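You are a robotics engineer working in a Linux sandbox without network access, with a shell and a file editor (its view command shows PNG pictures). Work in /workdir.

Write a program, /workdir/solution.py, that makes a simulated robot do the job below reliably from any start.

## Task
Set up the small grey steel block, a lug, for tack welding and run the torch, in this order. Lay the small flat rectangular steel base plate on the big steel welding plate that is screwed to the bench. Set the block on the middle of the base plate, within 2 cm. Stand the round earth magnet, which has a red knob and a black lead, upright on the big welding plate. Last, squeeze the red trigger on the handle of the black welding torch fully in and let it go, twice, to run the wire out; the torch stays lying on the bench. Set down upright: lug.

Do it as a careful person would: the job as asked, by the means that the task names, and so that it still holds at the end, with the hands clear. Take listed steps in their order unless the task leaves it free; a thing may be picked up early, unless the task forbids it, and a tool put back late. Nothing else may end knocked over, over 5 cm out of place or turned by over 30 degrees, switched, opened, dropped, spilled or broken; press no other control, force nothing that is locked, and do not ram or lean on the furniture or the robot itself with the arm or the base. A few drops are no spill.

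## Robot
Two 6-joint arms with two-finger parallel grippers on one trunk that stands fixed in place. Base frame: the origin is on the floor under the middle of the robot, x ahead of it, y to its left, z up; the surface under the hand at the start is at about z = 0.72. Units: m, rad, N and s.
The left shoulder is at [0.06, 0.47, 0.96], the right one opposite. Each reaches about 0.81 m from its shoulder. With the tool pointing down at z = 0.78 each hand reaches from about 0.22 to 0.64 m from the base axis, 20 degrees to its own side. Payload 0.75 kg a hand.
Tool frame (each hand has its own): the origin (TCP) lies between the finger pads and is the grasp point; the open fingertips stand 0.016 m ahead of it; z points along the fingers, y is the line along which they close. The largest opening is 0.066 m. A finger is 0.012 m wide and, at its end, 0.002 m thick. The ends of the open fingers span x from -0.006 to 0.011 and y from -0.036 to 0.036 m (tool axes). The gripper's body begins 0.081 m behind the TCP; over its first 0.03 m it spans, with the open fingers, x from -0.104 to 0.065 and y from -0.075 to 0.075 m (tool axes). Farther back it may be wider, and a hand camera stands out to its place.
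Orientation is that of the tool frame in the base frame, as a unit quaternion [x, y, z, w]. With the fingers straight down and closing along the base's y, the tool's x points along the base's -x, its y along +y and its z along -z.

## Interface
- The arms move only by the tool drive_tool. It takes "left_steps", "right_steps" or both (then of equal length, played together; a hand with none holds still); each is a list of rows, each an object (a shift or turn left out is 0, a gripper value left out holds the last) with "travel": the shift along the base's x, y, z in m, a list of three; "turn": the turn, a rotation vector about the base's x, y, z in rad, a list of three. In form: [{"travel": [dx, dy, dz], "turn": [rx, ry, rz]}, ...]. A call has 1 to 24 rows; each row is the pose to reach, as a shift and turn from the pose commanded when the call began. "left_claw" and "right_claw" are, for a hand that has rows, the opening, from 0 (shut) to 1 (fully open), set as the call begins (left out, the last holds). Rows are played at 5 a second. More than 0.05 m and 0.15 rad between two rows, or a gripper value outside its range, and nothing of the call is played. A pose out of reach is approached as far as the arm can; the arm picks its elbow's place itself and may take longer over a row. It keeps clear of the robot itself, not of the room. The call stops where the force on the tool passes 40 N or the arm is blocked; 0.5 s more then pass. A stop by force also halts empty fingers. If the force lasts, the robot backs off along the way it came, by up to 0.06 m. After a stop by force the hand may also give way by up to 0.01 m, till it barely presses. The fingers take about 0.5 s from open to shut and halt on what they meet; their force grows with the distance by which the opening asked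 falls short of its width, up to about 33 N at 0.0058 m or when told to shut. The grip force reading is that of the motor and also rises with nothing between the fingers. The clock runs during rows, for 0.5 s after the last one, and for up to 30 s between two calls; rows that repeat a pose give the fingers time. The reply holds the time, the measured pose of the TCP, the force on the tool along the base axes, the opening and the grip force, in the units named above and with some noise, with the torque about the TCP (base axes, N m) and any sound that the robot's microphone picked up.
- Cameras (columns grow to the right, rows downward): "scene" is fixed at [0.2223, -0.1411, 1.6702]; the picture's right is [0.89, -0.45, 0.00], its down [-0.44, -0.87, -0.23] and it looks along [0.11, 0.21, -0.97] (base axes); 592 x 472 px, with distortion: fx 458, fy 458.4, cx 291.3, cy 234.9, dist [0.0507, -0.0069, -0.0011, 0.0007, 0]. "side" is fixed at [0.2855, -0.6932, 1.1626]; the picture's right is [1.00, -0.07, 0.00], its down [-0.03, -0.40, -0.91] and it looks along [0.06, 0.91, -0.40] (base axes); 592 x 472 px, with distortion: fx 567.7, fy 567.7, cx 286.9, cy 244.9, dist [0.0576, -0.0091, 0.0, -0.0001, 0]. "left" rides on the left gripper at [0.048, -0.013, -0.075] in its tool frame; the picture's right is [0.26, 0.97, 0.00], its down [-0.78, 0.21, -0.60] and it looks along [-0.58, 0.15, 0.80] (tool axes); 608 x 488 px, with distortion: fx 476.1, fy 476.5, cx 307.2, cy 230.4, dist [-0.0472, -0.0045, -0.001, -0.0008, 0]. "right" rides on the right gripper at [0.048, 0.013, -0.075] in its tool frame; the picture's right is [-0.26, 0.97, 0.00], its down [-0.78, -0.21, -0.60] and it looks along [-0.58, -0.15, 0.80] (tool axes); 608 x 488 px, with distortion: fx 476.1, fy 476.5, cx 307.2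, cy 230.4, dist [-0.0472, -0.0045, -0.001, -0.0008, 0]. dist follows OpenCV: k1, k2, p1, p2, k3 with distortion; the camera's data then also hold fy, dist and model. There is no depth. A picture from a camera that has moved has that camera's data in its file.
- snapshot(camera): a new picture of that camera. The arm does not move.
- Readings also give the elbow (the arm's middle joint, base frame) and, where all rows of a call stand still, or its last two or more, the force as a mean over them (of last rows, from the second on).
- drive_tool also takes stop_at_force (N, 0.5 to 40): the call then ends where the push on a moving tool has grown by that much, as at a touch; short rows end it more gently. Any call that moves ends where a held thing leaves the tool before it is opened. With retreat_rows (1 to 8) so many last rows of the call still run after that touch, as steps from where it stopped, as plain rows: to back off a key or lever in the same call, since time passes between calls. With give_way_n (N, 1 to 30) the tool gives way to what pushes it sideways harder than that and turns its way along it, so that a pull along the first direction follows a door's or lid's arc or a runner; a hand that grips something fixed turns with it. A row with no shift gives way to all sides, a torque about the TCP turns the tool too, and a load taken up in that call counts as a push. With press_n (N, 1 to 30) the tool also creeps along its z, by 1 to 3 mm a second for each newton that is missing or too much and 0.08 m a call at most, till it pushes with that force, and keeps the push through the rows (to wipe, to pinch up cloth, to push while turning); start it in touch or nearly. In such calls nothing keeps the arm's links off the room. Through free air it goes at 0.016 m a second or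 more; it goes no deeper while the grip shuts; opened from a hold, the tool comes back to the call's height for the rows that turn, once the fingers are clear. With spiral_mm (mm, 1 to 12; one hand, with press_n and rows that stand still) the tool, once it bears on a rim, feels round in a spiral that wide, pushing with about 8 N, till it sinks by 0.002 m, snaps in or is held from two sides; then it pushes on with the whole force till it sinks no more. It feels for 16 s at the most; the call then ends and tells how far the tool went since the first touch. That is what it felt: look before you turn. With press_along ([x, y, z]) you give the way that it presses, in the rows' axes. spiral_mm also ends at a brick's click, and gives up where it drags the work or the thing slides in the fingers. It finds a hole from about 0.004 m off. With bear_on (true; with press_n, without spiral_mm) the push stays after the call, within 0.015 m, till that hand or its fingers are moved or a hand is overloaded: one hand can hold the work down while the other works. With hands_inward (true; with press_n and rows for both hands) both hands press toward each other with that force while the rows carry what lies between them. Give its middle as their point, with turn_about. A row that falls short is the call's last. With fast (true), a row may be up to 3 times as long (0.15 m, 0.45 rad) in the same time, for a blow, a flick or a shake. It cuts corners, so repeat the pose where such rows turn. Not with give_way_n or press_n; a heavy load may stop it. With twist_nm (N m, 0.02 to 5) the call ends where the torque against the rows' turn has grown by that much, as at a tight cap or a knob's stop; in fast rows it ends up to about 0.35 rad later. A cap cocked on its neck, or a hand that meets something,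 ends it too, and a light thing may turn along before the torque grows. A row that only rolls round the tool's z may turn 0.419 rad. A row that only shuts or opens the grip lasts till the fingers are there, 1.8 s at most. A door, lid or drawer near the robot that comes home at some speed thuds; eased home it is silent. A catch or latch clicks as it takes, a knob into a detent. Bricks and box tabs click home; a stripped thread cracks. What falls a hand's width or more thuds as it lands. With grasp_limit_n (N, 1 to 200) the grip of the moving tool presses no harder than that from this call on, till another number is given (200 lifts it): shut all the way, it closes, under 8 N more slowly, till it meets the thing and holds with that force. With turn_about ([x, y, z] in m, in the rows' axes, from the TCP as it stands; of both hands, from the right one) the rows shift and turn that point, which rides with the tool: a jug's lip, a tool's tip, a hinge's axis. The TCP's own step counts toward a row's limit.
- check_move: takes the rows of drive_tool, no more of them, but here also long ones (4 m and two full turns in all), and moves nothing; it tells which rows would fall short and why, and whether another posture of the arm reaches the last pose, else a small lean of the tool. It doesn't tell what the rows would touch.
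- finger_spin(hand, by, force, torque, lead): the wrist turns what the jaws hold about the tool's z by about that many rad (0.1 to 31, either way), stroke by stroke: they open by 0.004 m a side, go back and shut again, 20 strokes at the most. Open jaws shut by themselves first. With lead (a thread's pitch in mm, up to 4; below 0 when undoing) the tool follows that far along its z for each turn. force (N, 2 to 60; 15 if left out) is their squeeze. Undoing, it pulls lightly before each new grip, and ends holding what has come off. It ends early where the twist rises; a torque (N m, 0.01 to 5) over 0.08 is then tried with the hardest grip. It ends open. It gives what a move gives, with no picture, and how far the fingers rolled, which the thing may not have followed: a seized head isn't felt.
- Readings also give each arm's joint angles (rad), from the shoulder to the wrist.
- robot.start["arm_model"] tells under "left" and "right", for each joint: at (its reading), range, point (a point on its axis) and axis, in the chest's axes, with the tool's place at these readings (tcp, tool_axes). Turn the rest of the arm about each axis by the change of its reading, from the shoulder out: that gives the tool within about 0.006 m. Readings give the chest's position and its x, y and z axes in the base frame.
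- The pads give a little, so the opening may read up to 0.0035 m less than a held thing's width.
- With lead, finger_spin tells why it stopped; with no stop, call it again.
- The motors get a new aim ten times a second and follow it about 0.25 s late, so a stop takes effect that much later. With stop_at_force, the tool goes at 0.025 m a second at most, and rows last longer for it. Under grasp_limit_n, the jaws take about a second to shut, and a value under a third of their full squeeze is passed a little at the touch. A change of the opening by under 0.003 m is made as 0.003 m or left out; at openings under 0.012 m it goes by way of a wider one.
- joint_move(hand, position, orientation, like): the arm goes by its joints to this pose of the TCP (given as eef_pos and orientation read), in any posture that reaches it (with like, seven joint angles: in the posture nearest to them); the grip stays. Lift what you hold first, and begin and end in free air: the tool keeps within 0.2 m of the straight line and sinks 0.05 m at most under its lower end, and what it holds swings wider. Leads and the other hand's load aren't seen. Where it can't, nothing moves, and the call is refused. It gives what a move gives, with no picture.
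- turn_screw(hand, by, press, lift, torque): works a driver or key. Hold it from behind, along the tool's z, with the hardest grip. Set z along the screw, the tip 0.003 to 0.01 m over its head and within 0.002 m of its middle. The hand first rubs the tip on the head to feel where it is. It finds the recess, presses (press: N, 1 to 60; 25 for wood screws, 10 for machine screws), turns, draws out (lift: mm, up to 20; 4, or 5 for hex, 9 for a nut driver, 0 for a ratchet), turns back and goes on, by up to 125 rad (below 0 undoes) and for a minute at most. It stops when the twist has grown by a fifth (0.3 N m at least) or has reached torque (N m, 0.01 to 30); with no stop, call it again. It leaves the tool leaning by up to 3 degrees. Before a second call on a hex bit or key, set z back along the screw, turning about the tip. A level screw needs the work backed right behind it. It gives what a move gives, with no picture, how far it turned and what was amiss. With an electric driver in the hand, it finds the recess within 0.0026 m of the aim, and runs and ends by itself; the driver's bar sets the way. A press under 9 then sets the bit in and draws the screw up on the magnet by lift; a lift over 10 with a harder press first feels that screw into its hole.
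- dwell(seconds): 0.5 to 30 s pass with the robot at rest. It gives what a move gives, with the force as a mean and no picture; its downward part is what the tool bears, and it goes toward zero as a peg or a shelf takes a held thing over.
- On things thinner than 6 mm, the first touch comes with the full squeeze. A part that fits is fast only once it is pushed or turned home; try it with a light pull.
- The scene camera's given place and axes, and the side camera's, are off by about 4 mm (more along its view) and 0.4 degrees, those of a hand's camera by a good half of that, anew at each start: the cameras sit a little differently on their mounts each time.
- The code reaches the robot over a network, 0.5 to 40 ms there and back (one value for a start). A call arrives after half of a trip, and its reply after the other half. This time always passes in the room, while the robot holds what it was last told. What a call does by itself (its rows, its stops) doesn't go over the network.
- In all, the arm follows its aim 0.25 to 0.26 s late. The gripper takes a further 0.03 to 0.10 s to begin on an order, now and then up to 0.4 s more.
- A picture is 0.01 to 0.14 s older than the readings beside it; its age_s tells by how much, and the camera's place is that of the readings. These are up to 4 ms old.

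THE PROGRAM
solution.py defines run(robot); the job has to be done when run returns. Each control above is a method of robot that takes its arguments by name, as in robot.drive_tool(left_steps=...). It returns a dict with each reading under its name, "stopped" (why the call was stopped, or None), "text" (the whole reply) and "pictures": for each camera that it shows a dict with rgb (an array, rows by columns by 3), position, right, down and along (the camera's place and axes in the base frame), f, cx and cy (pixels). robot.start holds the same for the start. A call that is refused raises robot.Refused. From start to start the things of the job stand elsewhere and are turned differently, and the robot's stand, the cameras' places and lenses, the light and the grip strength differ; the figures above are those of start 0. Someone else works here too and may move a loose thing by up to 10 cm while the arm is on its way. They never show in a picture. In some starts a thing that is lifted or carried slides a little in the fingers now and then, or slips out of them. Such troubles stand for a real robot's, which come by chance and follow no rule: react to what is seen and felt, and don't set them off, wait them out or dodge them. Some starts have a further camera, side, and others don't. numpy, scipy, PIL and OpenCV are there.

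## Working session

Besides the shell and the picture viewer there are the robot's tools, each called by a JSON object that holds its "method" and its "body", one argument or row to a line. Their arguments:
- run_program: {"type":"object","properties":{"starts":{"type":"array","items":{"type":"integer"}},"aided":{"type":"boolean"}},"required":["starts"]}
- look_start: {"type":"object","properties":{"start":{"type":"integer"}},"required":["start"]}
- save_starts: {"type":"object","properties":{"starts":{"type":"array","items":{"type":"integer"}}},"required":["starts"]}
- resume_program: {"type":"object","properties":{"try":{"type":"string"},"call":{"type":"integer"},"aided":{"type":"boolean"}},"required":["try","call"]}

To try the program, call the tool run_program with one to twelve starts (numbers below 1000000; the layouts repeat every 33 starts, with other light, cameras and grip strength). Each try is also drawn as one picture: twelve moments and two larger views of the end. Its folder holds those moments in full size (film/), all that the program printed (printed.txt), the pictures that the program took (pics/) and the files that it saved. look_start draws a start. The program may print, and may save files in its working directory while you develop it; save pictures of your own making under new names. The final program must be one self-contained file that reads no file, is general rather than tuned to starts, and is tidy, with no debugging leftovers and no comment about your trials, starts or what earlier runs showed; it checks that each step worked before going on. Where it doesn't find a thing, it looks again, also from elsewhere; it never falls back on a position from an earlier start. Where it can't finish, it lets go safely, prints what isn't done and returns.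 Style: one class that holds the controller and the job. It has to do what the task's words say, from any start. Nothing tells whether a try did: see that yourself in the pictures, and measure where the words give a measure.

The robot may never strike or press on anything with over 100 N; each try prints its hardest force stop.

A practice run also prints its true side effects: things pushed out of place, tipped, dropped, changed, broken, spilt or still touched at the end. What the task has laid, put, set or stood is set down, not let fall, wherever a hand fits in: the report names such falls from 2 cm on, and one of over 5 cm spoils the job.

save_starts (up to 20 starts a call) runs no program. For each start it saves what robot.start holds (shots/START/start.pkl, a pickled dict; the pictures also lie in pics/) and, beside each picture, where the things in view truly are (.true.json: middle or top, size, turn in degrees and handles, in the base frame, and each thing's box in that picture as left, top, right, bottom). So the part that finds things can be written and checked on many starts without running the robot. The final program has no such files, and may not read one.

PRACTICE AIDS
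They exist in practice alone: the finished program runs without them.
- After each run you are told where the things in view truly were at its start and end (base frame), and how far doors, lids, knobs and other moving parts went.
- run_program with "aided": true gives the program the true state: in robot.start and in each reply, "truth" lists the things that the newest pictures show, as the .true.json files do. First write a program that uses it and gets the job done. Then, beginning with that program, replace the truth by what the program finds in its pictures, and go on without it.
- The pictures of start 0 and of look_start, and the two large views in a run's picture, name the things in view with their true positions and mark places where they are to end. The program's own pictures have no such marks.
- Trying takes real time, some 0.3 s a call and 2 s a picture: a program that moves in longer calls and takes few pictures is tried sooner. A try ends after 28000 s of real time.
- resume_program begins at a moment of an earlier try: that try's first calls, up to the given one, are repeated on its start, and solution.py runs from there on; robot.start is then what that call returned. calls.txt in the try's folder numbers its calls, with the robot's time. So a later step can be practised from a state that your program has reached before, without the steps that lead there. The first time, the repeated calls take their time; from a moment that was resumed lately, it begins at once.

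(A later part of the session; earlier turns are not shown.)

```bash
cd /workdir; ls; ls dev; cat dev/p1.py
```

```text
dev
pics
runs
shots
solution.py
start0
view
ba.py
ba2.py
ba_m.pkl
ba_out.pkl
common.py
fing.pkl
fing.py
grip.py
gt.py
kin.py
map0.npy
mont.py
p1.py
st2.py
stack.py
summ.py
summ2.py
t1.py
t2.py
t3.py
t4.py
t5.py
"""Set up a lug for tack welding and run the torch, with a two-armed robot.

The scene camera gives the rough places of things; the hand cameras guide every grasp.
A hand's pose is written (x, y, z, yaw, lean): yaw turns the hand about the vertical, and
lean tips the fingers forward about the line along which they close.
"""
from types import SimpleNamespace

import cv2
import numpy as np
from scipy.spatial.transform import Rotation

BENCH_Z = 0.72
UP = np.array([0.0, 0.0, 1.0])

# Sizes of the things (length, width, height).
WELDING_PLATE = (0.40, 0.30, 0.012)
BASE_PLATE = (0.10, 0.06, 0.008)
LUG = (0.04, 0.02, 0.03)
LUG_FALLEN = ((0.04, 0.03, 0.02), (0.03, 0.02, 0.04))
MAGNET = (0.05, 0.05, 0.046)
TORCH_HANDLE = (0.055, 0.042, 0.03)   # the part of the handle that bears the trigger
PLATE_Z = BENCH_Z + WELDING_PLATE[2]

# The gripper, in the tool frame.
OPENING = 0.066
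FINGER_OUTLINE = np.array([[0.0165, 0.0481, -0.020], [0.0091, 0.0331, 0.016],
                           [-0.0013, 0.0330, 0.016], [-0.0133, 0.0361, -0.020]])
FINGER_ROOT = np.array([[0.027, 0.063, -0.05], [0.027, 0.037, -0.05], [-0.024, 0.037, -0.05]])


# ---------------------------------------------------------------- geometry

def about(axis, angle):
    """Rotation matrices about the x (0), y (1) or z (2) axis; angle may be an array."""
    angle = np.asarray(angle, float)
    i, j = (axis + 1) % 3, (axis + 2) % 3
    out = np.zeros(angle.shape + (3, 3))
    out[..., axis, axis] = 1
    out[..., i, i] = out[..., j, j] = np.cos(angle)
    out[..., j, i] = np.sin(angle)
    out[..., i, j] = -np.sin(angle)
    return out


def rotation(vector):
    return Rotation.from_rotvec(vector).as_matrix()


def wrap(angle, period=2 * np.pi):
    return (angle + period / 2) % period - period / 2


def thing_at(xy, z, yaw, size):
    """A thing whose foot has its middle at (xy, z) and whose length points along yaw."""
    return SimpleNamespace(foot=np.array([xy[0], xy[1], z], float), yaw=float(yaw), size=size)


def to_base(thing, points):
    return np.asarray(points, float) @ about(2, thing.yaw).T + thing.foot


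def to_local(thing, points):
    return (np.asarray(points, float) - thing.foot) @ about(2, thing.yaw)


def corners(xs, ys, zs):
    return np.array([[x, y, z] for x in xs for y in ys for z in zs], float)


def top_face(size):
    return corners((-size[0] / 2, size[0] / 2), (-size[1] / 2, size[1] / 2), (size[2],))


def circles(*rings):
    """Points on level circles, each given as (radius, height)."""
    angle = np.linspace(0, 2 * np.pi, 36, endpoint=False)
    return np.vstack([np.c_[r * np.cos(angle), r * np.sin(angle), np.full(36, z)]
                      for r, z in rings])


def coloured_parts(size):
    """The convex, evenly coloured parts by which a thing is seen: (colour, points)."""
    if size == MAGNET:
        return [("red", circles((0.012, 0.026), (0.016, 0.030), (0.016, 0.042), (0.012, 0.046)))]
    if size == TORCH_HANDLE:
        return [("red", corners((-0.027, 0.027), (-0.021, -0.011), (0.0095, 0.0205))),
                ("teal", corners((-0.022, 0.028), (0.0, 0.010), (0.030,)))]
    return [("steel", top_face(size))]


# ---------------------------------------------------------------- pictures

def make_view(picture):
    """A picture with its camera; `usable` marks the pixels that nothing known hides."""
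    axes = np.array([picture["right"], picture["down"], picture["along"]], float).T
    rgb = np.asarray(picture["rgb"], np.float32)
    usable = np.zeros(rgb.shape[:2], np.uint8)
    usable[3:-3, 3:-3] = 1
    matrix = np.array([[picture["f"], 0, picture["cx"]],
                       [0, picture.get("fy", picture["f"]), picture["cy"]], [0, 0, 1]], float)
    return SimpleNamespace(rgb=rgb, usable=usable, matrix=matrix,
                           dist=np.array(picture.get("dist", [0] * 5), float),
                           pos=np.array(picture["position"], float),
                           rot=Rotation.from_matrix(axes).as_matrix())


def project(view, points):
    """Pixels of points; those behind the camera land far outside the picture."""
    local = (np.asarray(points, float) - view.pos) @ view.rot
    depth = np.maximum(local[..., 2], 0.002)
    x, y = local[..., 0] / depth, local[..., 1] / depth
    k1, k2, p1, p2, k3 = view.dist
    r2 = x * x + y * y
    near = np.minimum(r2, 1.5)
    gain = 1 + near * (k1 + near * (k2 + near * k3))
    inside = r2 < 1.5
    xd = x * gain + inside * (2 * p1 * x * y + p2 * (r2 + 2 * x * x))
    yd = y * gain + inside * (p1 * (r2 + 2 * y * y) + 2 * p2 * x * y)
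    pixels = np.stack([xd, yd], -1) * np.diag(view.matrix)[:2] + view.matrix[:2, 2]
    return np.where(local[..., 2:] > 0.002, pixels, pixels + 1e4 * (np.abs(pixels) < 1e3))


def on_level(view, pixels, z):
    """The points at height z that these pixels show."""
    flat = cv2.undistortPoints(np.asarray(pixels, float).reshape(-1, 1, 2), view.matrix, view.dist)
    rays = np.c_[flat.reshape(-1, 2), np.ones(len(flat))] @ view.rot.T
    return view.pos + rays * ((z - view.pos[2]) / np.minimum(rays[:, 2:], -1e-3))


def sample(image, pixels):
    pixels = np.asarray(pixels, np.float32)
    return cv2.remap(image, pixels[..., 0], pixels[..., 1], cv2.INTER_LINEAR,
                     borderMode=cv2.BORDER_CONSTANT)


def hide(view, points, margin):
    """Mark the convex hull of these points as hidden, and `margin` pixels round it."""
    ahead = (points - view.pos) @ view.rot[:, 2] > 0.004
    if ahead.sum() >= 3:
        pixels = np.clip(project(view, points[ahead]), -8000, 8000)
        hull = cv2.convexHull(pixels.round().astype(np.int32))
        cv2.fillConvexPoly(view.usable, hull, 0)
        cv2.polylines(view.usable, [hull], True, 0, 2 * margin + 1)


def tint(view, colour, blur=1.0):
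    """How strongly each pixel has this colour, whatever the brightness of the light."""
    r, g, b = np.log(cv2.GaussianBlur(view.rgb, (0, 0), blur) + 6).transpose(2, 0, 1)
    if colour == "steel":
        return b - (r + g) / 2
    if colour == "red":
        return r - g - np.maximum(g - b, 0) * 1.3
    return np.minimum(g, b) - r


def edge_image(view, colour):
    """An image that is higher on a part of this colour than round it, with unbiased edges."""
    r, g, b = cv2.GaussianBlur(view.rgb, (0, 0), 1.0).transpose(2, 0, 1)
    if colour == "steel":
        ratio = (b + 6) / ((r + g) / 2 + 6)
        bench = np.percentile(ratio[(g > np.median(g)) & (r < 1.25 * g)], 30)
        return b - bench * (r + g) / 2
    if colour == "red":
        return r - 1.6 * g + 0.5 * b
    if colour == "teal":
        return (g + b) / 2 - r
    return -(r + g + b) / 3


def outline(view, points, closed=True):
    """Points along the outline of a convex part (or an open line), and their outward normals."""
    pixels = project(view, points)
    if closed:
        order = cv2.convexHull(pixels.astype(np.float32), returnPoints=False).ravel()
        pairs = zip(order, np.roll(order, -1))
    else:
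        pairs = zip(range(len(points) - 1), range(1, len(points)))
    along, normals = [], []
    for i, j in pairs:
        side = pixels[j] - pixels[i]
        length = np.linalg.norm(side) + 1e-9
        normal = np.array([side[1], -side[0]]) / length
        normal *= np.sign(normal @ (pixels[i] - pixels.mean(0)))
        count = int(np.clip(length / 3, 1, 60))
        end = min(0.5, 4 / length)
        along += [points[i] + (points[j] - points[i]) * t for t in np.linspace(end, 1 - end, count)]
        normals += [normal] * count
    return np.array(along), np.array(normals)


def moved_view(view, pivot, change):
    """The view with its camera shifted by change[:3] and turned about pivot by change[3:]."""
    turn = rotation(change[3:])
    return SimpleNamespace(**{**vars(view), "rot": turn @ view.rot,
                              "pos": pivot + change[:3] + turn @ (view.pos - pivot)})


def find_edges(view, image, pixels, normals, reach):
    """For each outline pixel: the distance along its normal to the best edge, and its strength."""
    steps = np.arange(-reach - 1, reach + 1.01, 0.5)
    line = pixels[:, None] + steps[:, None] * normals[:, None]
    tangent = normals[:, None, ::-1] * [1, -1]
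    profile = sum(sample(image, line + k * tangent) for k in (-2, 0, 2)) / 3
    free = sample(view.usable, line) > 0
    fall = (profile[:, :-4] - profile[:, 4:]) * (free[:, :-4] & free[:, 4:])
    steps = steps[2:-2]
    best = (fall * (1 - 0.3 * (steps / reach) ** 2))[:, 1:-1].argmax(1) + 1
    before, peak, after = (fall[np.arange(len(best)), best + k] for k in (-1, 0, 1))
    fine = np.clip(0.5 * (before - after) / np.minimum(before - 2 * peak + after, -1e-6), -1, 1)
    return steps[best] + 0.5 * fine, peak, free[:, len(steps) // 2 + 2]


def fit_camera(view, parts, pivot, spread, reaches, closed=True):
    """Move the camera until the outlines of parts (colour, points) lie on edges of the picture.

    `spread` is the expected size of each of the six changes, `reaches` the search distances
    in pixels. Returns the change, and the share of the unhidden outline that lies on an edge.
    """
    images = {colour: edge_image(view, colour) for colour, _ in parts}
    change, share = np.zeros(6), 0.0
    for reach in reaches:
        now = moved_view(view, pivot, change)
        found = []
        for colour, shape in parts:
            points, normals = outline(now, shape, closed)
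            pixels = project(now, points)
            offset, strength, seen = find_edges(view, images[colour], pixels, normals, reach)
            if seen.sum() >= 4:
                weight = np.clip(strength / max(np.percentile(strength[seen], 60), 1.0), 0, 1) ** 2
                goal = pixels + offset[:, None] * normals
                found.append(np.c_[points, normals, goal, weight][seen])
        if not found:
            return change, 0.0
        points, normals, goal, weight = np.split(np.vstack(found), [3, 5, 7], axis=1)
        weight = weight[:, 0]

        def misses(trial):
            return ((project(moved_view(view, pivot, trial), points) - goal) * normals).sum(1)

        for width in np.array([0.6, 0.4, 0.25, 0.25]) * reach:
            miss = misses(change)
            slope = np.stack([misses(change + step) - miss for step in np.eye(6) * 1e-5], 1) / 1e-5
            trust = weight / (1 + (miss / width) ** 2) ** 2 * min(1, 30 / len(miss)) / width ** 2
            normal = slope.T * trust @ slope + np.diag(1 / spread ** 2)
            change = change - np.linalg.solve(normal, slope.T * trust @ miss + change / spread ** 2)
        share = np.mean((np.abs(misses(change)) < 1.5) & (weight > 0.08))
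    return change, share


def find_rectangles(view, size, z, centre, radius, step, turns, image=None):
    """Places within `radius` of centre where the top of a steel box may be, best first.

    Each is (score, thing); the score is the fall in steel colour across its four sides.
    """
    image = np.clip(tint(view, "steel"), -0.35, 0.25) if image is None else image
    half = int((radius + size[0]) / step)
    axis = np.arange(-half, half + 1) * step
    grid = np.stack([*np.meshgrid(axis, axis), np.zeros((len(axis),) * 2)], -1)
    pixels = project(view, grid + [centre[0], centre[1], z + size[2]])
    free = sample(view.usable.astype(np.float32), pixels)
    flat = np.dstack([sample(image, pixels) * free, free])
    long, short = size[0] / 2 / step, size[1] / 2 / step
    band = max(2, round(min(0.28 * size[1], 0.014) / step))
    found = []
    for yaw in turns:
        warp = cv2.getRotationMatrix2D((half, half), np.degrees(yaw), 1)
        turned = cv2.warpAffine(flat, warp, flat.shape[:2])
        falls = []
        for dim, (away, extent) in enumerate([(short, long), (long, short)]):
            box = (int(1.7 * extent) | 1, band | 1)
            strip = cv2.blur(turned, box[::-1] if dim else box, borderType=cv2.BORDER_CONSTANT)
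            mean = np.where(strip[..., 1] > 0.3, strip[..., 0] / (strip[..., 1] + 1e-6), np.nan)
            for sign in (-1, 1):
                inner, outer = (np.roll(mean, sign * round(away + k * (band + 1) / 2), dim)
                                for k in (-1, 1))
                falls.append(inner - outer)
        falls = np.array(falls)
        sides = np.isfinite(falls).sum(0)
        score = (np.nan_to_num(falls).sum(0) / (0.5 * sides + 2)
                 + np.nan_to_num(falls, nan=1).min(0) * sides / 4) / 2
        score[(sides < 3) | (np.hypot(grid[..., 0], grid[..., 1]) > radius)] = 0
        peaks = np.argwhere((score == cv2.dilate(score, np.ones((9, 9)))) & (score > 0.01))
        for row, column in sorted(peaks.tolist(), key=lambda p: -score[p[0], p[1]])[:8]:
            xy = centre[:2] + (about(2, yaw) @ grid[row, column])[:2]
            found.append((float(score[row, column]), thing_at(xy, z, yaw, size)))
    return sorted(found, key=lambda item: -item[0])


def find_patches(view, colour, least, z):
    """Patches of a colour, taken as lying at height z, as things of their apparent size."""
    mask = ((tint(view, colour) > least) & (view.usable > 0)).astype(np.uint8)
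    patches = []
    for contour in cv2.findContours(mask, cv2.RETR_EXTERNAL, cv2.CHAIN_APPROX_NONE)[0]:
        if len(contour) >= 8:
            flat = on_level(view, contour[:, 0], z)[:, :2]
            centre, (a, b), angle = cv2.minAreaRect((flat * 1000).astype(np.float32))
            yaw = np.radians(angle if a >= b else angle + 90)
            patches.append(thing_at(np.array(centre) / 1000, z, yaw,
                                    (max(a, b) / 1000, min(a, b) / 1000, 0)))
    return patches


def fit_thing(view, thing, pivot, spread, reaches):
    """Refine a thing's place. What tilt and height it seems to have is the camera's error.

    Returns the thing, that error (a turn about pivot and a rise), and the outline's share.
    """
    parts = [(colour, to_base(thing, points)) for colour, points in coloured_parts(thing.size)]
    change, share = fit_camera(view, parts, pivot, np.asarray(spread, float), reaches)
    turn = rotation(change[3:])
    swing = np.arctan2(turn[1, 0] - turn[0, 1], turn[0, 0] + turn[1, 1])
    xy = pivot + about(2, -swing) @ (thing.foot - pivot - change[:3] * [1, 1, 0])
    fitted = thing_at(xy, thing.foot[2], thing.yaw - swing, thing.size)
    return fitted, about(2, -swing) @ turn, change[2], share
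```

```bash
cd /workdir; cat dev/kin.py; cat dev/common.py; cat dev/t5.py; cat dev/summ2.py; cat dev/mont.py
```

```text
import numpy as np
from scipy.spatial.transform import Rotation as Rot
SH={'left':np.array([.06,.47,.96]),'right':np.array([.06,-.47,.96])}
L1,L2,L3=0.3059,0.300,0.1997
C=np.array([[0,0,1.],[0,1,0],[-1,0,0]])
def ik(h,p,R):
    d=p-L3*R[:,2]-SH[h]; az=np.arctan2(d[1],d[0]); D=np.linalg.norm(d); el=np.arctan2(d[2],np.hypot(d[0],d[1]))
    e1=el+np.arccos(np.clip((L1**2+D*D-L2**2)/(2*L1*D),-1,1)); e2=el-np.arccos(np.clip((L2**2+D*D-L1**2)/(2*L2*D),-1,1))
    F=Rot.from_euler('ZY',[az,-e2]).as_matrix()
    w=Rot.from_matrix(F.T@R@C.T).as_euler('XYX')
    return np.array([az,-e1,e1-e2,*w])
def fk(h,q):
    A=Rot.from_euler('ZY',q[:2]).as_matrix(); F=Rot.from_euler('ZY',[q[0],q[1]+q[2]]).as_matrix()
    R=F@Rot.from_euler('XYX',q[3:]).as_matrix()@C
    return SH[h]+L1*A[:,0]+L2*F[:,0]+L3*R[:,2],R
def down(yaw,lean=0):
    return (Rot.from_euler('z',yaw,degrees=True)*Rot.from_euler('y',-lean,degrees=True)*Rot.from_quat([0,1,0,0])).as_matrix()
import numpy as np, cv2, pickle, json, glob, os
from scipy.spatial.transform import Rotation as Rot
class Cam:
    def __init__(s,p):
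        s.rgb=p['rgb']; s.p=np.array(p['position'],float)
        s.R=Rot.from_matrix(np.array([p['right'],p['down'],p['along']],float).T).as_matrix()
        s.K=np.array([[p['f'],0,p['cx']],[0,p.get('fy',p['f']),p['cy']],[0,0,1.]]); s.dist=np.array(p.get('dist',[0]*5),float)
    def proj(s,X):
        X=np.asarray(X,float); c=(X-s.p)@s.R
        z=np.maximum(c[...,2],1e-3); x=c[...,0]/z; y=c[...,1]/z
        k1,k2,p1,p2,k3=s.dist; r2=np.minimum(x*x+y*y,2); g=1+r2*(k1+r2*(k2+r2*k3))
        return np.stack([s.K[0,0]*(x*g+2*p1*x*y+p2*(r2+2*x*x))+s.K[0,2], s.K[1,1]*(y*g+p1*(r2+2*y*y)+2*p2*x*y)+s.K[1,2]],-1)
    def rays(s,uv):
        n=cv2.undistortPoints(np.asarray(uv,float).reshape(-1,1,2),s.K,s.dist).reshape(-1,2)
        return np.c_[n,np.ones(len(n))]@s.R.T
    def on(s,uv,z):
        d=s.rays(uv); return s.p+d*((z-s.p[2])/d[:,2])[:,None]
def loadpic(f):
    p=json.load(open(f.replace('.png','.json'))); p['rgb']=cv2.imread(f)[...,::-1].copy(); return p
def start(i):
    s=pickle.load(open(f'/workdir/shots/{i}/start.pkl','rb')); T={}
    for f in glob.glob(f'/workdir/shots/{i}/pics/*.true.json'):
        for t in json.load(open(f))['things']: T[t['name']]=t
    return s,T
STARTS=sorted(int(os.path.basename(p)) for p in glob.glob('/workdir/shots/*'))
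def save(f,rgb): cv2.imwrite(f,np.ascontiguousarray(rgb[...,::-1]))
from common import start,STARTS,save
from p1 import *
import time
np.set_printoptions(suppress=True,precision=3,linewidth=200)
def truth(T,n): t=T[n]; return np.array(t.get('centre',t.get('top'))),np.radians(t.get('yaw',0))
for i in STARTS:
    s,T=start(i); v=make_view(s['pictures']['scene']); t0=time.time()
    c=find_rectangles(v,WELDING_PLATE,BENCH_Z,np.array([.55,0,0]),.6,.006,np.radians(np.arange(0,180,3)))
    w=c[0][1]; second=[a for a,b in c if np.linalg.norm(b.foot-w.foot)>.08][:1]
    w2,_,dz,sh=fit_thing(v,w,w.foot,[.02,.02,.005,.003,.003,.1],(6,4,2.5,2))
    p,y=truth(T,'welding plate'); p=p+about(2,y+np.pi/2)@[.01,-.01,0]
    out=f'{i:4d} W {c[0][0]:.3f} {np.array(second)} {(w2.foot-p)[:2]*1000//1} {np.degrees(wrap(w2.yaw-y,np.pi)):.1f} sh {sh:.2f} t {time.time()-t0:.1f}'
    hide(v,to_base(w2,corners((-.2,.2),(-.15,.15),(0,.012))),1); hide(v,corners((-.2,.18),np.linspace(-.6,.6,7),(.79,.84)),2)
    for n,size in [('steel base plate',BASE_PLATE),('steel lug',LUG)]:
        t0=time.time(); c=find_rectangles(v,size,BENCH_Z,np.array([.4,0,0]),.5,.002,np.radians(np.arange(0,180,12)))
        p,y=truth(T,n); good=[x for x in c if np.linalg.norm((x[1].foot-p)[:2])<.015]; bad=[x for x in c if np.linalg.norm((x[1].foot-p)[:2])>.03]
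        out+=f' | {good[0][0] if good else 0:.3f} bad {bad[0][0]:.3f} {to_local(w2,bad[0][1].foot)[:2].round(2)}'
        if good:
            w,_,dz,sh=fit_thing(v,good[0][1],good[0][1].foot,[.01,.01,.001,.001,.001,.2],(3,2,2))
            out+=f' {(w.foot-p)[:2]*1000//1} {np.degrees(wrap(w.yaw-y,np.pi)):.0f} sh {sh:.2f}'
    print(out,f'{time.time()-t0:.1f}')
import pickle,json,sys,glob,os,numpy as np
for i in sorted(int(os.path.basename(p)) for p in glob.glob('shots/*')):
    s=pickle.load(open(f'shots/{i}/start.pkl','rb'))
    T={}
    for f in glob.glob(f'shots/{i}/pics/*.true.json'):
        for t in json.load(open(f))['things']: T[t['name']]=t
    def g(n):
        t=T.get(n)
        if not t: return '-'
        c=t.get('centre',t.get('top'))
        return f"({c[0]:.2f},{c[1]:5.2f}) {t.get('yaw',0):4.0f}"
    def d(n):
        t=T.get(n); c=np.array(t.get('centre',t.get('top')))[:2]
        return f"{np.linalg.norm(c-[.06,.47]):.2f}/{np.linalg.norm(c-[.06,-.47]):.2f}"
    print(f'{i:4d}',len(s['pictures']),'W',g('welding plate'),d('welding plate'),'B',g('steel base plate'),d('steel base plate'),'L',g('steel lug'),d('steel lug'),'M',g('earth magnet'),d('earth magnet'),'T',g('torch trigger'),d('torch trigger'), T['steel lug']['size'],T['steel lug']['centre'][2])
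import sys,cv2,numpy as np
out=sys.argv[1]; cols=int(sys.argv[2]); sc=float(sys.argv[3]); fs=sys.argv[4:]
ims=[]
for f in fs:
    im=cv2.imread(f)
    if im is None: continue
    im=cv2.resize(im,None,fx=sc,fy=sc,interpolation=cv2.INTER_AREA if sc<1 else cv2.INTER_CUBIC)
    cv2.putText(im,'/'.join(f.split('/')[-3:]),(3,14),0,0.45,(0,255,255),1)
    ims.append(im)
h=max(i.shape[0] for i in ims); w=max(i.shape[1] for i in ims)
rows=(len(ims)+cols-1)//cols
M=np.zeros((rows*h,cols*w,3),np.uint8)
for k,im in enumerate(ims):
    M[(k//cols)*h:(k//cols)*h+im.shape[0],(k%cols)*w:(k%cols)*w+im.shape[1]]=im
cv2.imwrite(out,M)
```

View /workdir/start0/pics/000_scene.png

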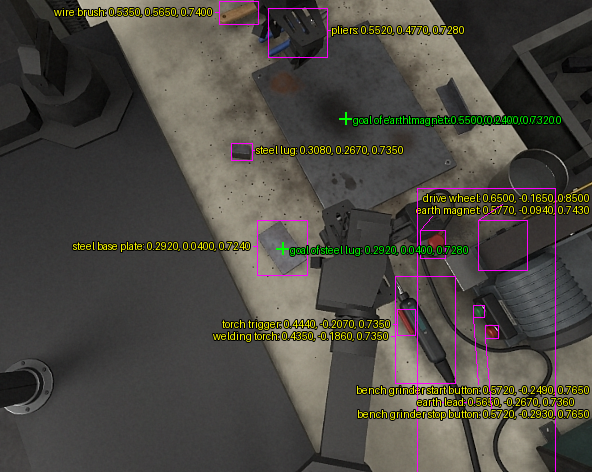

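View /workdir/start0/pics/000_side.png

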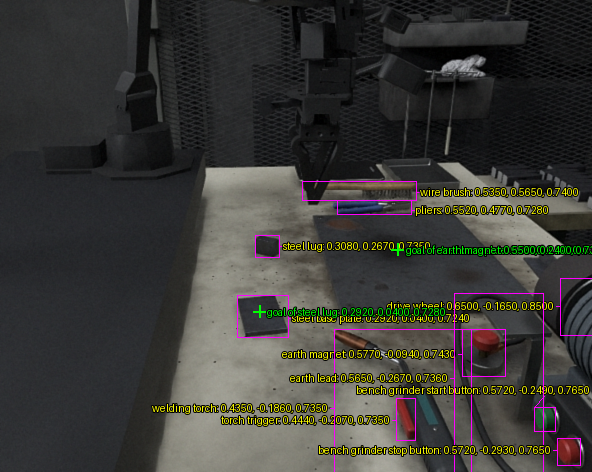

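```bash
cd /workdir; python dev/summ2.py | head -36; cat solution.py; ls runs/003_start0 runs/003_start0/pics | head -80; cat shots/0/pics/*scene.true.json
```

```text
   0 4 W (0.55, 0.24)  -90 0.54/0.86 B (0.29, 0.04)   98 0.49/0.56 L (0.31, 0.27)  147 0.32/0.78 M (0.58,-0.09)   29 0.77/0.64 T (0.44,-0.21)    0 0.78/0.47 [0.04, 0.02, 0.03] 0.735
   1 4 W (0.55, 0.24)  -90 0.54/0.86 B (0.32, 0.06)  -20 0.49/0.59 L (0.28, 0.28)    7 0.30/0.78 M (0.55,-0.01) -150 0.68/0.67 T (0.44,-0.21)    0 0.78/0.47 [0.04, 0.02, 0.03] 0.735
   2 4 W (0.65, 0.24)  -90 0.63/0.92 B (0.27, 0.01)   63 0.51/0.53 L (0.47, 0.14) -140 0.53/0.73 M (0.64,-0.10)  -10 0.81/0.69 T (0.54,-0.21)    0 0.83/0.55 [0.04, 0.02, 0.03] 0.735
   3 4 W (0.55, 0.29)  -90 0.52/0.90 B (0.25,-0.03)  -63 0.54/0.48 L (0.39, 0.28)  132 0.38/0.82 M (0.57, 0.05)  -34 0.66/0.72 T (0.44,-0.16)    0 0.73/0.50 [0.04, 0.02, 0.03] 0.735
   4 4 W (0.60, 0.19)  -90 0.61/0.85 B (0.34,-0.06)   73 0.60/0.50 L (0.23, 0.23)  -94 0.29/0.72 M (0.59,-0.06)   64 0.75/0.67 T (0.49,-0.26)    0 0.85/0.48 [0.04, 0.02, 0.03] 0.735
   5 4 W (0.55, 0.29)  -90 0.52/0.90 B (0.31, 0.06)   89 0.48/0.58 L (0.28, 0.39)  -39 0.24/0.89 M (0.54, 0.04)   -4 0.65/0.70 T (0.44,-0.16)    0 0.74/0.50 [0.04, 0.02, 0.03] 0.735
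   6 4 W (0.55, 0.24)  -90 0.54/0.86 B (0.30, 0.03)  116 0.50/0.56 L (0.29, 0.27)  158 0.31/0.77 M (0.58,-0.01)  -68 0.71/0.69 T (0.44,-0.21)    0 0.78/0.47 [0.04, 0.02, 0.03] 0.735
   7 4 W (0.55, 0.19)  -90 0.56/0.82 B (0.26, 0.03) -131 0.49/0.54 L (0.31, 0.25)   87 0.33/0.76 M (0.57,-0.14)  -33 0.79/0.61 T (0.44,-0.26)    0 0.82/0.44 [0.04, 0.02, 0.03] 0.735
   8 4 W (0.55, 0.19)  -90 0.56/0.82 B (0.26,-0.13)  137 0.63/0.39 L (0.29, 0.23)   99 0.33/0.74 M (0.57,-0.15) -119 0.80/0.61 T (0.44,-0.26)    0 0.82/0.44 [0.04, 0.02, 0.03] 0.735
   9 4 W (0.60, 0.19)  -90 0.61/0.85 B (0.27, 0.01)   13 0.50/0.53 L (0.34, 0.10)  -52 0.46/0.64 M (0.58,-0.10)  114 0.77/0.64 T (0.49,-0.26)    0 0.85/0.48 [0.04, 0.02, 0.03] 0.735
  10 4 W (0.55, 0.24)  -90 0.54/0.86 B (0.30,-0.05)  -40 0.57/0.49 L (0.34, 0.27)  -39 0.35/0.79 M (0.56,-0.02)  -47 0.70/0.68 T (0.44,-0.21)    0 0.78/0.47 [0.04, 0.02, 0.03] 0.735
  11 4 W (0.60, 0.19)  -90 0.61/0.85 B (0.23,-0.08) -101 0.57/0.43 L (0.36, 0.13) -167 0.45/0.67 M (0.58,-0.05)  135 0.74/0.67 T (0.49,-0.26)    0 0.85/0.48 [0.04, 0.02, 0.03] 0.735
  12 4 W (0.70,-0.36) -135 1.05/0.65 B (0.42,-0.31)    9 0.86/0.39 L (0.42,-0.10)  157 0.67/0.51 M (0.48,-0.55)   61 1.11/0.43 T (0.31,-0.60)    0 1.10/0.28 [0.04, 0.02, 0.03] 0.735
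  13 4 W (0.55, 0.24)  -90 0.54/0.86 B (0.28,-0.13)  -15 0.64/0.41 L (0.34, 0.26) -109 0.35/0.79 M (0.55, 0.01)    6 0.68/0.68 T (0.44,-0.21)    0 0.78/0.47 [0.04, 0.02, 0.03] 0.735
  14 4 W (0.60, 0.29)  -90 0.57/0.93 B (0.27,-0.06)   62 0.57/0.46 L (0.35, 0.18) -171 0.41/0.71 M (0.60,-0.05)  -21 0.75/0.68 T (0.49,-0.16)    0 0.76/0.54 [0.04, 0.02, 0.03] 0.735
  15 4 W (0.55, 0.29)  -90 0.52/0.90 B (0.26, 0.17)   80 0.36/0.67 L (0.35, 0.36)  -87 0.31/0.88 M (0.56,-0.04)   30 0.71/0.66 T (0.44,-0.16)    0 0.73/0.50 [0.04, 0.02, 0.03] 0.735
  16 4 W (0.65, 0.24)  -90 0.63/0.92 B (0.29, 0.05)  -86 0.47/0.57 L (0.43, 0.25)  153 0.43/0.80 M (0.62,-0.14)  -90 0.83/0.65 T (0.54,-0.21)    0 0.83/0.55 [0.04, 0.02, 0.03] 0.735
  17 4 W (0.55, 0.24)  -90 0.54/0.86 B (0.24,-0.12)   61 0.61/0.40 L (0.32, 0.25) -107 0.34/0.77 M (0.53,-0.11)  -97 0.74/0.59 T (0.44,-0.21)    0 0.78/0.47 [0.04, 0.02, 0.03] 0.735
  18 4 W (0.60, 0.19)  -90 0.61/0.85 B (0.26,-0.10) -140 0.61/0.42 L (0.40, 0.04)   85 0.55/0.61 M (0.59,-0.10)   92 0.78/0.65 T (0.49,-0.26)    0 0.85/0.48 [0.04, 0.02, 0.03] 0.735
  19 4 W (0.55, 0.19)  -90 0.56/0.82 B (0.24,-0.03)   30 0.53/0.48 L (0.27, 0.08) -100 0.44/0.59 M (0.54,-0.07) -149 0.72/0.62 T (0.44,-0.26)    0 0.82/0.44 [0.04, 0.02, 0.03] 0.735
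  20 4 W (0.65, 0.24)  -90 0.63/0.92 B (0.28, 0.04)   33 0.49/0.55 L (0.27, 0.30)  -46 0.27/0.80 M (0.64,-0.10)  175 0.82/0.69 T (0.54,-0.21)    0 0.83/0.55 [0.04, 0.02, 0.03] 0.735
  21 4 W (0.55, 0.29)  -90 0.52/0.90 B (0.24, 0.15)   18 0.37/0.65 L (0.34, 0.28)   69 0.33/0.80 M (0.55, 0.05)  -10 0.65/0.71 T (0.44,-0.16)    0 0.73/0.50 [0.04, 0.02, 0.03] 0.735
  22 4 W (0.55, 0.19)  -90 0.56/0.82 B (0.24, 0.05)  -77 0.45/0.55 L (0.27, 0.17)   88 0.37/0.67 M (0.58,-0.14)  -49 0.80/0.62 T (0.44,-0.26)    0 0.82/0.44 [0.04, 0.02, 0.03] 0.735
  23 4 W (0.60, 0.19)  -90 0.61/0.85 B (0.27,-0.08)   12 0.59/0.44 L (0.23, 0.26)  -37 0.27/0.75 M (0.60,-0.13) -117 0.81/0.64 T (0.49,-0.26)    0 0.85/0.48 [0.04, 0.02, 0.03] 0.735
  24 4 W (0.55, 0.24)  -90 0.54/0.86 B (0.35, 0.09)   48 0.48/0.63 L (0.37, 0.26) -128 0.38/0.79 M (0.57,-0.02) -170 0.71/0.68 T (0.44,-0.21)    0 0.78/0.47 [0.04, 0.02, 0.03] 0.735
  25 4 W (0.60, 0.19)  -90 0.61/0.85 B (0.40,-0.01)  -22 0.58/0.57 L (0.25, 0.07)  -49 0.45/0.57 M (0.60,-0.06)   21 0.76/0.68 T (0.49,-0.26)    0 0.85/0.48 [0.04, 0.02, 0.03] 0.735
  26 4 W (0.60, 0.19)  -90 0.61/0.85 B (0.26,-0.10)  103 0.60/0.42 L (0.29, 0.25)  138 0.32/0.75 M (0.60,-0.09)  142 0.78/0.66 T (0.49,-0.26)    0 0.85/0.48 [0.04, 0.02, 0.03] 0.735
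  27 4 W (0.60, 0.19)  -90 0.61/0.85 B (0.23, 0.04)    7 0.46/0.54 L (0.24, 0.26)   19 0.27/0.75 M (0.60,-0.10)  -86 0.79/0.65 T (0.49,-0.26)    0 0.85/0.48 [0.04, 0.02, 0.03] 0.735
  28 4 W (0.63,-0.22) -135 0.89/0.62 B (0.29,-0.09) -112 0.60/0.45 L (0.54,-0.00)  -25 0.67/0.67 M (0.43,-0.44) -178 0.99/0.37 T (0.24,-0.46)    0 0.95/0.18 [0.04, 0.02, 0.03] 0.735
  29 4 W (0.60, 0.29)  -90 0.57/0.93 B (0.25, 0.06)   97 0.45/0.56 L (0.25, 0.19) -171 0.34/0.69 M (0.59, 0.02)  121 0.69/0.72 T (0.49,-0.16)    0 0.76/0.54 [0.04, 0.02, 0.03] 0.735
  30 4 W (0.60, 0.19)  -90 0.61/0.85 B (0.22, 0.07)   96 0.43/0.56 L (0.43, 0.10)   -8 0.53/0.68 M (0.60,-0.08)  170 0.77/0.66 T (0.49,-0.26)    0 0.85/0.48 [0.04, 0.02, 0.03] 0.735
  31 4 W (0.60, 0.24)  -90 0.59/0.89 B (0.37, 0.07)  116 0.51/0.62 L (0.33, 0.19)   17 0.39/0.71 M (0.58,-0.10)   72 0.77/0.64 T (0.49,-0.21)    0 0.80/0.51 [0.04, 0.02, 0.03] 0.735
  32 4 W (0.60, 0.19)  -90 0.61/0.85 B (0.35, 0.02)   41 0.53/0.57 L (0.43, 0.22)   29 0.44/0.78 M (0.58,-0.08)  -93 0.76/0.65 T (0.49,-0.26)    0 0.85/0.48 [0.04, 0.02, 0.03] 0.735
  33 4 W (0.55, 0.24)  -90 0.54/0.86 B (0.29, 0.04)   98 0.49/0.56 L (0.31, 0.27)  147 0.32/0.78 M (0.58,-0.09)   29 0.77/0.64 T (0.44,-0.21)    0 0.78/0.47 [0.04, 0.02, 0.03] 0.735
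  34 4 W (0.55, 0.24)  -90 0.54/0.86 B (0.32, 0.06)  -20 0.49/0.59 L (0.28, 0.28)    7 0.30/0.78 M (0.55,-0.01) -150 0.68/0.67 T (0.44,-0.21)    0 0.78/0.47 [0.04, 0.02, 0.03] 0.735
  45 4 W (0.70,-0.36) -135 1.05/0.65 B (0.42,-0.31)    9 0.86/0.39 L (0.42,-0.10)  157 0.67/0.51 M (0.48,-0.55)   61 1.11/0.43 T (0.31,-0.60)    0 1.10/0.28 [0.04, 0.02, 0.03] 0.735
import numpy as np
from scipy.spatial.transform import Rotation as Rot
SH={'left':np.array([.06,.47,.96]),'right':np.array([.06,-.47,.96])}
L1,L2,L3=0.3059,0.300,0.1997
C=np.array([[0,0,1.],[0,1,0],[-1,0,0]])
def ik(h,p,R):
    d=p-L3*R[:,2]-SH[h]; az=np.arctan2(d[1],d[0]); D=np.linalg.norm(d); el=np.arctan2(d[2],np.hypot(d[0],d[1]))
    e1=el+np.arccos(np.clip((L1**2+D*D-L2**2)/(2*L1*D),-1,1)); e2=el-np.arccos(np.clip((L2**2+D*D-L1**2)/(2*L2*D),-1,1))
    F=Rot.from_euler('ZY',[az,-e2]).as_matrix()
    w=Rot.from_matrix(F.T@R@C.T).as_euler('XYX')
    return np.array([az,-e1,e1-e2,*w])
def fk(h,q):
    A=Rot.from_euler('ZY',q[:2]).as_matrix(); F=Rot.from_euler('ZY',[q[0],q[1]+q[2]]).as_matrix()
    R=F@Rot.from_euler('XYX',q[3:]).as_matrix()@C
    return SH[h]+L1*A[:,0]+L2*F[:,0]+L3*R[:,2],R
def down(yaw,lean=0):
    return (Rot.from_euler('z',yaw,degrees=True)*Rot.from_euler('y',-lean,degrees=True)*Rot.from_quat([0,1,0,0])).as_matrix()
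import pickle
np.set_printoptions(suppress=True,linewidth=200)
def run(robot):
    st={'r':robot.start}; LOG=[]
    def pose(h):
        r=st['r']; return np.array(r[h+'_eef_pos']), Rot.from_quat(r[h+'_orientation']).as_matrix()
    cmd={h:pose(h) for h in SH}
    def rep(h,tag):
        r=st['r']; p1,R1=pose(h); q=ik(h,p1,R1); qc=ik(h,*cmd[h])
        LOG.append((tag,h,q,qc,r['clock']))
        print(tag,'t',r['clock'],'err',np.round((p1-cmd[h][0])*1000,1),'dq mrad',np.round((q-qc)*1000,1),'q',np.round(q,3),'F',r[h+'_contact_force'],r['stopped'])
    def go(h,p,R,hold=0,v=0.035,tag='go'):
        p0,R0=cmd[h]
        d=np.array(p)-p0; w=Rot.from_matrix(R@R0.T).as_rotvec()
        n=int(max(1,np.ceil(np.linalg.norm(d)/v),np.ceil(np.linalg.norm(w)/0.12)))
        rows=[{'travel':(d*k/n).tolist(),'turn':(w*k/n).tolist()} for k in list(range(1,n+1))+[n]*hold]
        st['r']=robot.drive_tool(**{h+'_steps':rows}); cmd[h]=(np.array(p,float),R); rep(h,tag)
    def dw(h,t=0.5):
        st['r']=robot.dwell(seconds=t); rep(h,'  dwell')
    print(ik('left',*pose('left')),robot.start['left_joint angles']); print(ik('right',*pose('right')),robot.start['right_joint angles'])
    go('right',[0.33,-0.35,1.0],down(0))
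    h='left'
    for x,y,yaw,lean in [(.22,.07,90,0),(.24,.07,90,0),(.25,.07,90,0),(.26,.07,90,0),(.27,.07,90,0),(.28,.07,90,0),(.2,.07,0,0),(.22,.07,0,0),(.24,.07,0,0),(.26,.07,0,0),(.22,.07,0,-20),(.19,.07,0,-30)]:
        p0,R0=cmd[h]; w=Rot.from_matrix(down(-yaw,lean)@R0.T).as_rotvec().tolist()
        r=robot.check_move(left_steps=[{'travel':(np.array([.35,y,.8])-p0).tolist(),'turn':w},{'travel':(np.array([x,y,.738])-p0).tolist(),'turn':w}])
        print(x,yaw,lean,r['text'])
    go(h,[0.33,0.08,0.86],down(-30))
    for k in range(4): dw(h)
    dw(h,3)
    for k in range(8): go(h,cmd[h][0]+[0,0,-.003],cmd[h][1],tag='z-')
    dw(h); dw(h,2)
    for k in range(8): go(h,cmd[h][0]+[0,0,.003],cmd[h][1],tag='z+')
    for k in range(8): go(h,cmd[h][0]+[.002,0,0],cmd[h][1],tag='x+')
    for k in range(8): go(h,cmd[h][0]+[-.002,0,0],cmd[h][1],tag='x-')
    for k in range(3): go(h,cmd[h][0],cmd[h][1],tag='0')
    go(h,[0.33,0.08,0.90],down(-30)); dw(h)
    go(h,[0.33,0.08,0.80],down(-30),v=.005); dw(h); dw(h,2)
    go(h,[0.55,0.15,0.85],down(-30)); dw(h); dw(h); dw(h,2)
    for k in range(8): go(h,cmd[h][0]+[0,0,-.003],cmd[h][1],tag='z-')
    dw(h); dw(h,2)
    pickle.dump(LOG,open('log.pkl','wb'))
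runs/003_start0:
calls.txt
film
film.png
log.pkl
pics
printed.txt
solution.py

runs/003_start0/pics:
000_left.json
000_left.png
000_right.json
000_right.png
000_scene.json
000_scene.png
000_side.json
000_side.png
002_scene.json
002_scene.png
006_left.json
006_left.png
010_left.json
010_left.png
013_left.json
013_left.png
017_left.json
017_left.png
020_left.json
020_left.png
023_left.json
023_left.png
027_left.json
027_left.png
030_left.json
030_left.png
034_left.json
034_left.png
037_left.json
037_left.png
040_left.json
040_left.png
044_left.json
044_left.png
048_left.json
048_left.png
051_left.json
051_left.png
052_side.json
052_side.png
{"time_s": 0.0, "things": [{"name": "steel base plate", "centre": [0.292, 0.04, 0.724], "size": [0.1, 0.06, 0.008], "yaw": 98.0, "tilt": 0, "foot_top_z": [0.72, 0.728], "box": [257, 220, 307, 275]}, {"name": "welding plate", "top": [0.55, 0.24, 0.732], "size": [0.32, 0.24], "yaw": -90.0}, {"name": "steel lug", "centre": [0.308, 0.267, 0.735], "size": [0.04, 0.02, 0.03], "yaw": 147.0, "tilt": 0, "foot_top_z": [0.72, 0.75], "box": [231, 143, 252, 160]}, {"name": "steel base plate top", "top": [0.292, 0.04, 0.728], "size": [0.07, 0.036], "yaw": 98.0}, {"name": "earth magnet", "centre": [0.577, -0.094, 0.743], "size": [0.059, 0.05, 0.046], "yaw": 29.0, "tilt": 0, "foot_top_z": [0.72, 0.766], "box": [420, 230, 445, 258]}, {"name": "torch trigger", "centre": [0.444, -0.207, 0.735], "handles": [[0.439, -0.207, 0.735]], "moves": "slides", "axis": [1.0, 0.0, 0.0], "now": -0.0, "shut_open": [0.0, 0.005], "box": [397, 309, 415, 335]}, {"name": "welding torch", "centre": [0.435, -0.186, 0.735], "size": [0.31, 0.093, 0.03], "yaw": -90.0, "tilt": 0, "foot_top_z": [0.72, 0.75], "handles": [[0.465, -0.235, 0.735]], "box": [395, 276, 455, 383]}, {"name":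 "drive wheel", "centre": [0.65, -0.165, 0.85], "moves": "turns", "axis": [0.0, -1.0, 0.0], "pivot": [0.65, -0.165, 0.85], "now": 0.0, "shut_open": [0.0, 360.0], "box": [478, 220, 527, 270]}, {"name": "bench grinder start button", "centre": [0.572, -0.249, 0.765], "handles": [[0.566, -0.249, 0.765]], "moves": "slides", "axis": [1.0, 0.0, 0.0], "now": -0.0, "shut_open": [0.0, 0.005], "box": [473, 305, 484, 317]}, {"name": "pliers", "centre": [0.552, 0.477, 0.728], "size": [0.173, 0.04, 0.016], "yaw": 5.0, "tilt": 1, "foot_top_z": [0.718, 0.737], "handles": [[0.511, 0.481, 0.727]], "box": [268, 8, 327, 57]}, {"name": "earth lead", "centre": [0.565, -0.267, 0.736], "corners": [[0.647, -0.016, 0.753], [0.58, -0.018, 0.771], [0.474, -0.53, 0.746], [0.511, -0.555, 0.76]], "top_z": 0.772, "box": [417, 188, 555, 480]}, {"name": "bench grinder stop button", "centre": [0.572, -0.293, 0.765], "handles": [[0.566, -0.293, 0.765]], "moves": "slides", "axis": [1.0, 0.0, 0.0], "now": -0.0, "shut_open": [0.0, 0.005], "box": [485, 325, 498, 338]}, {"name": "wire brush", "centre": [0.535, 0.565, 0.74], "size": [0.266, 0.03, 0.04], "yaw": 0.0, "tilt": 0, "foot_top_z": [0.72, 0.76], "handles": [[0.459, 0.565, 0.753]], "box": [219, 1, 258, 24]}]}
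```

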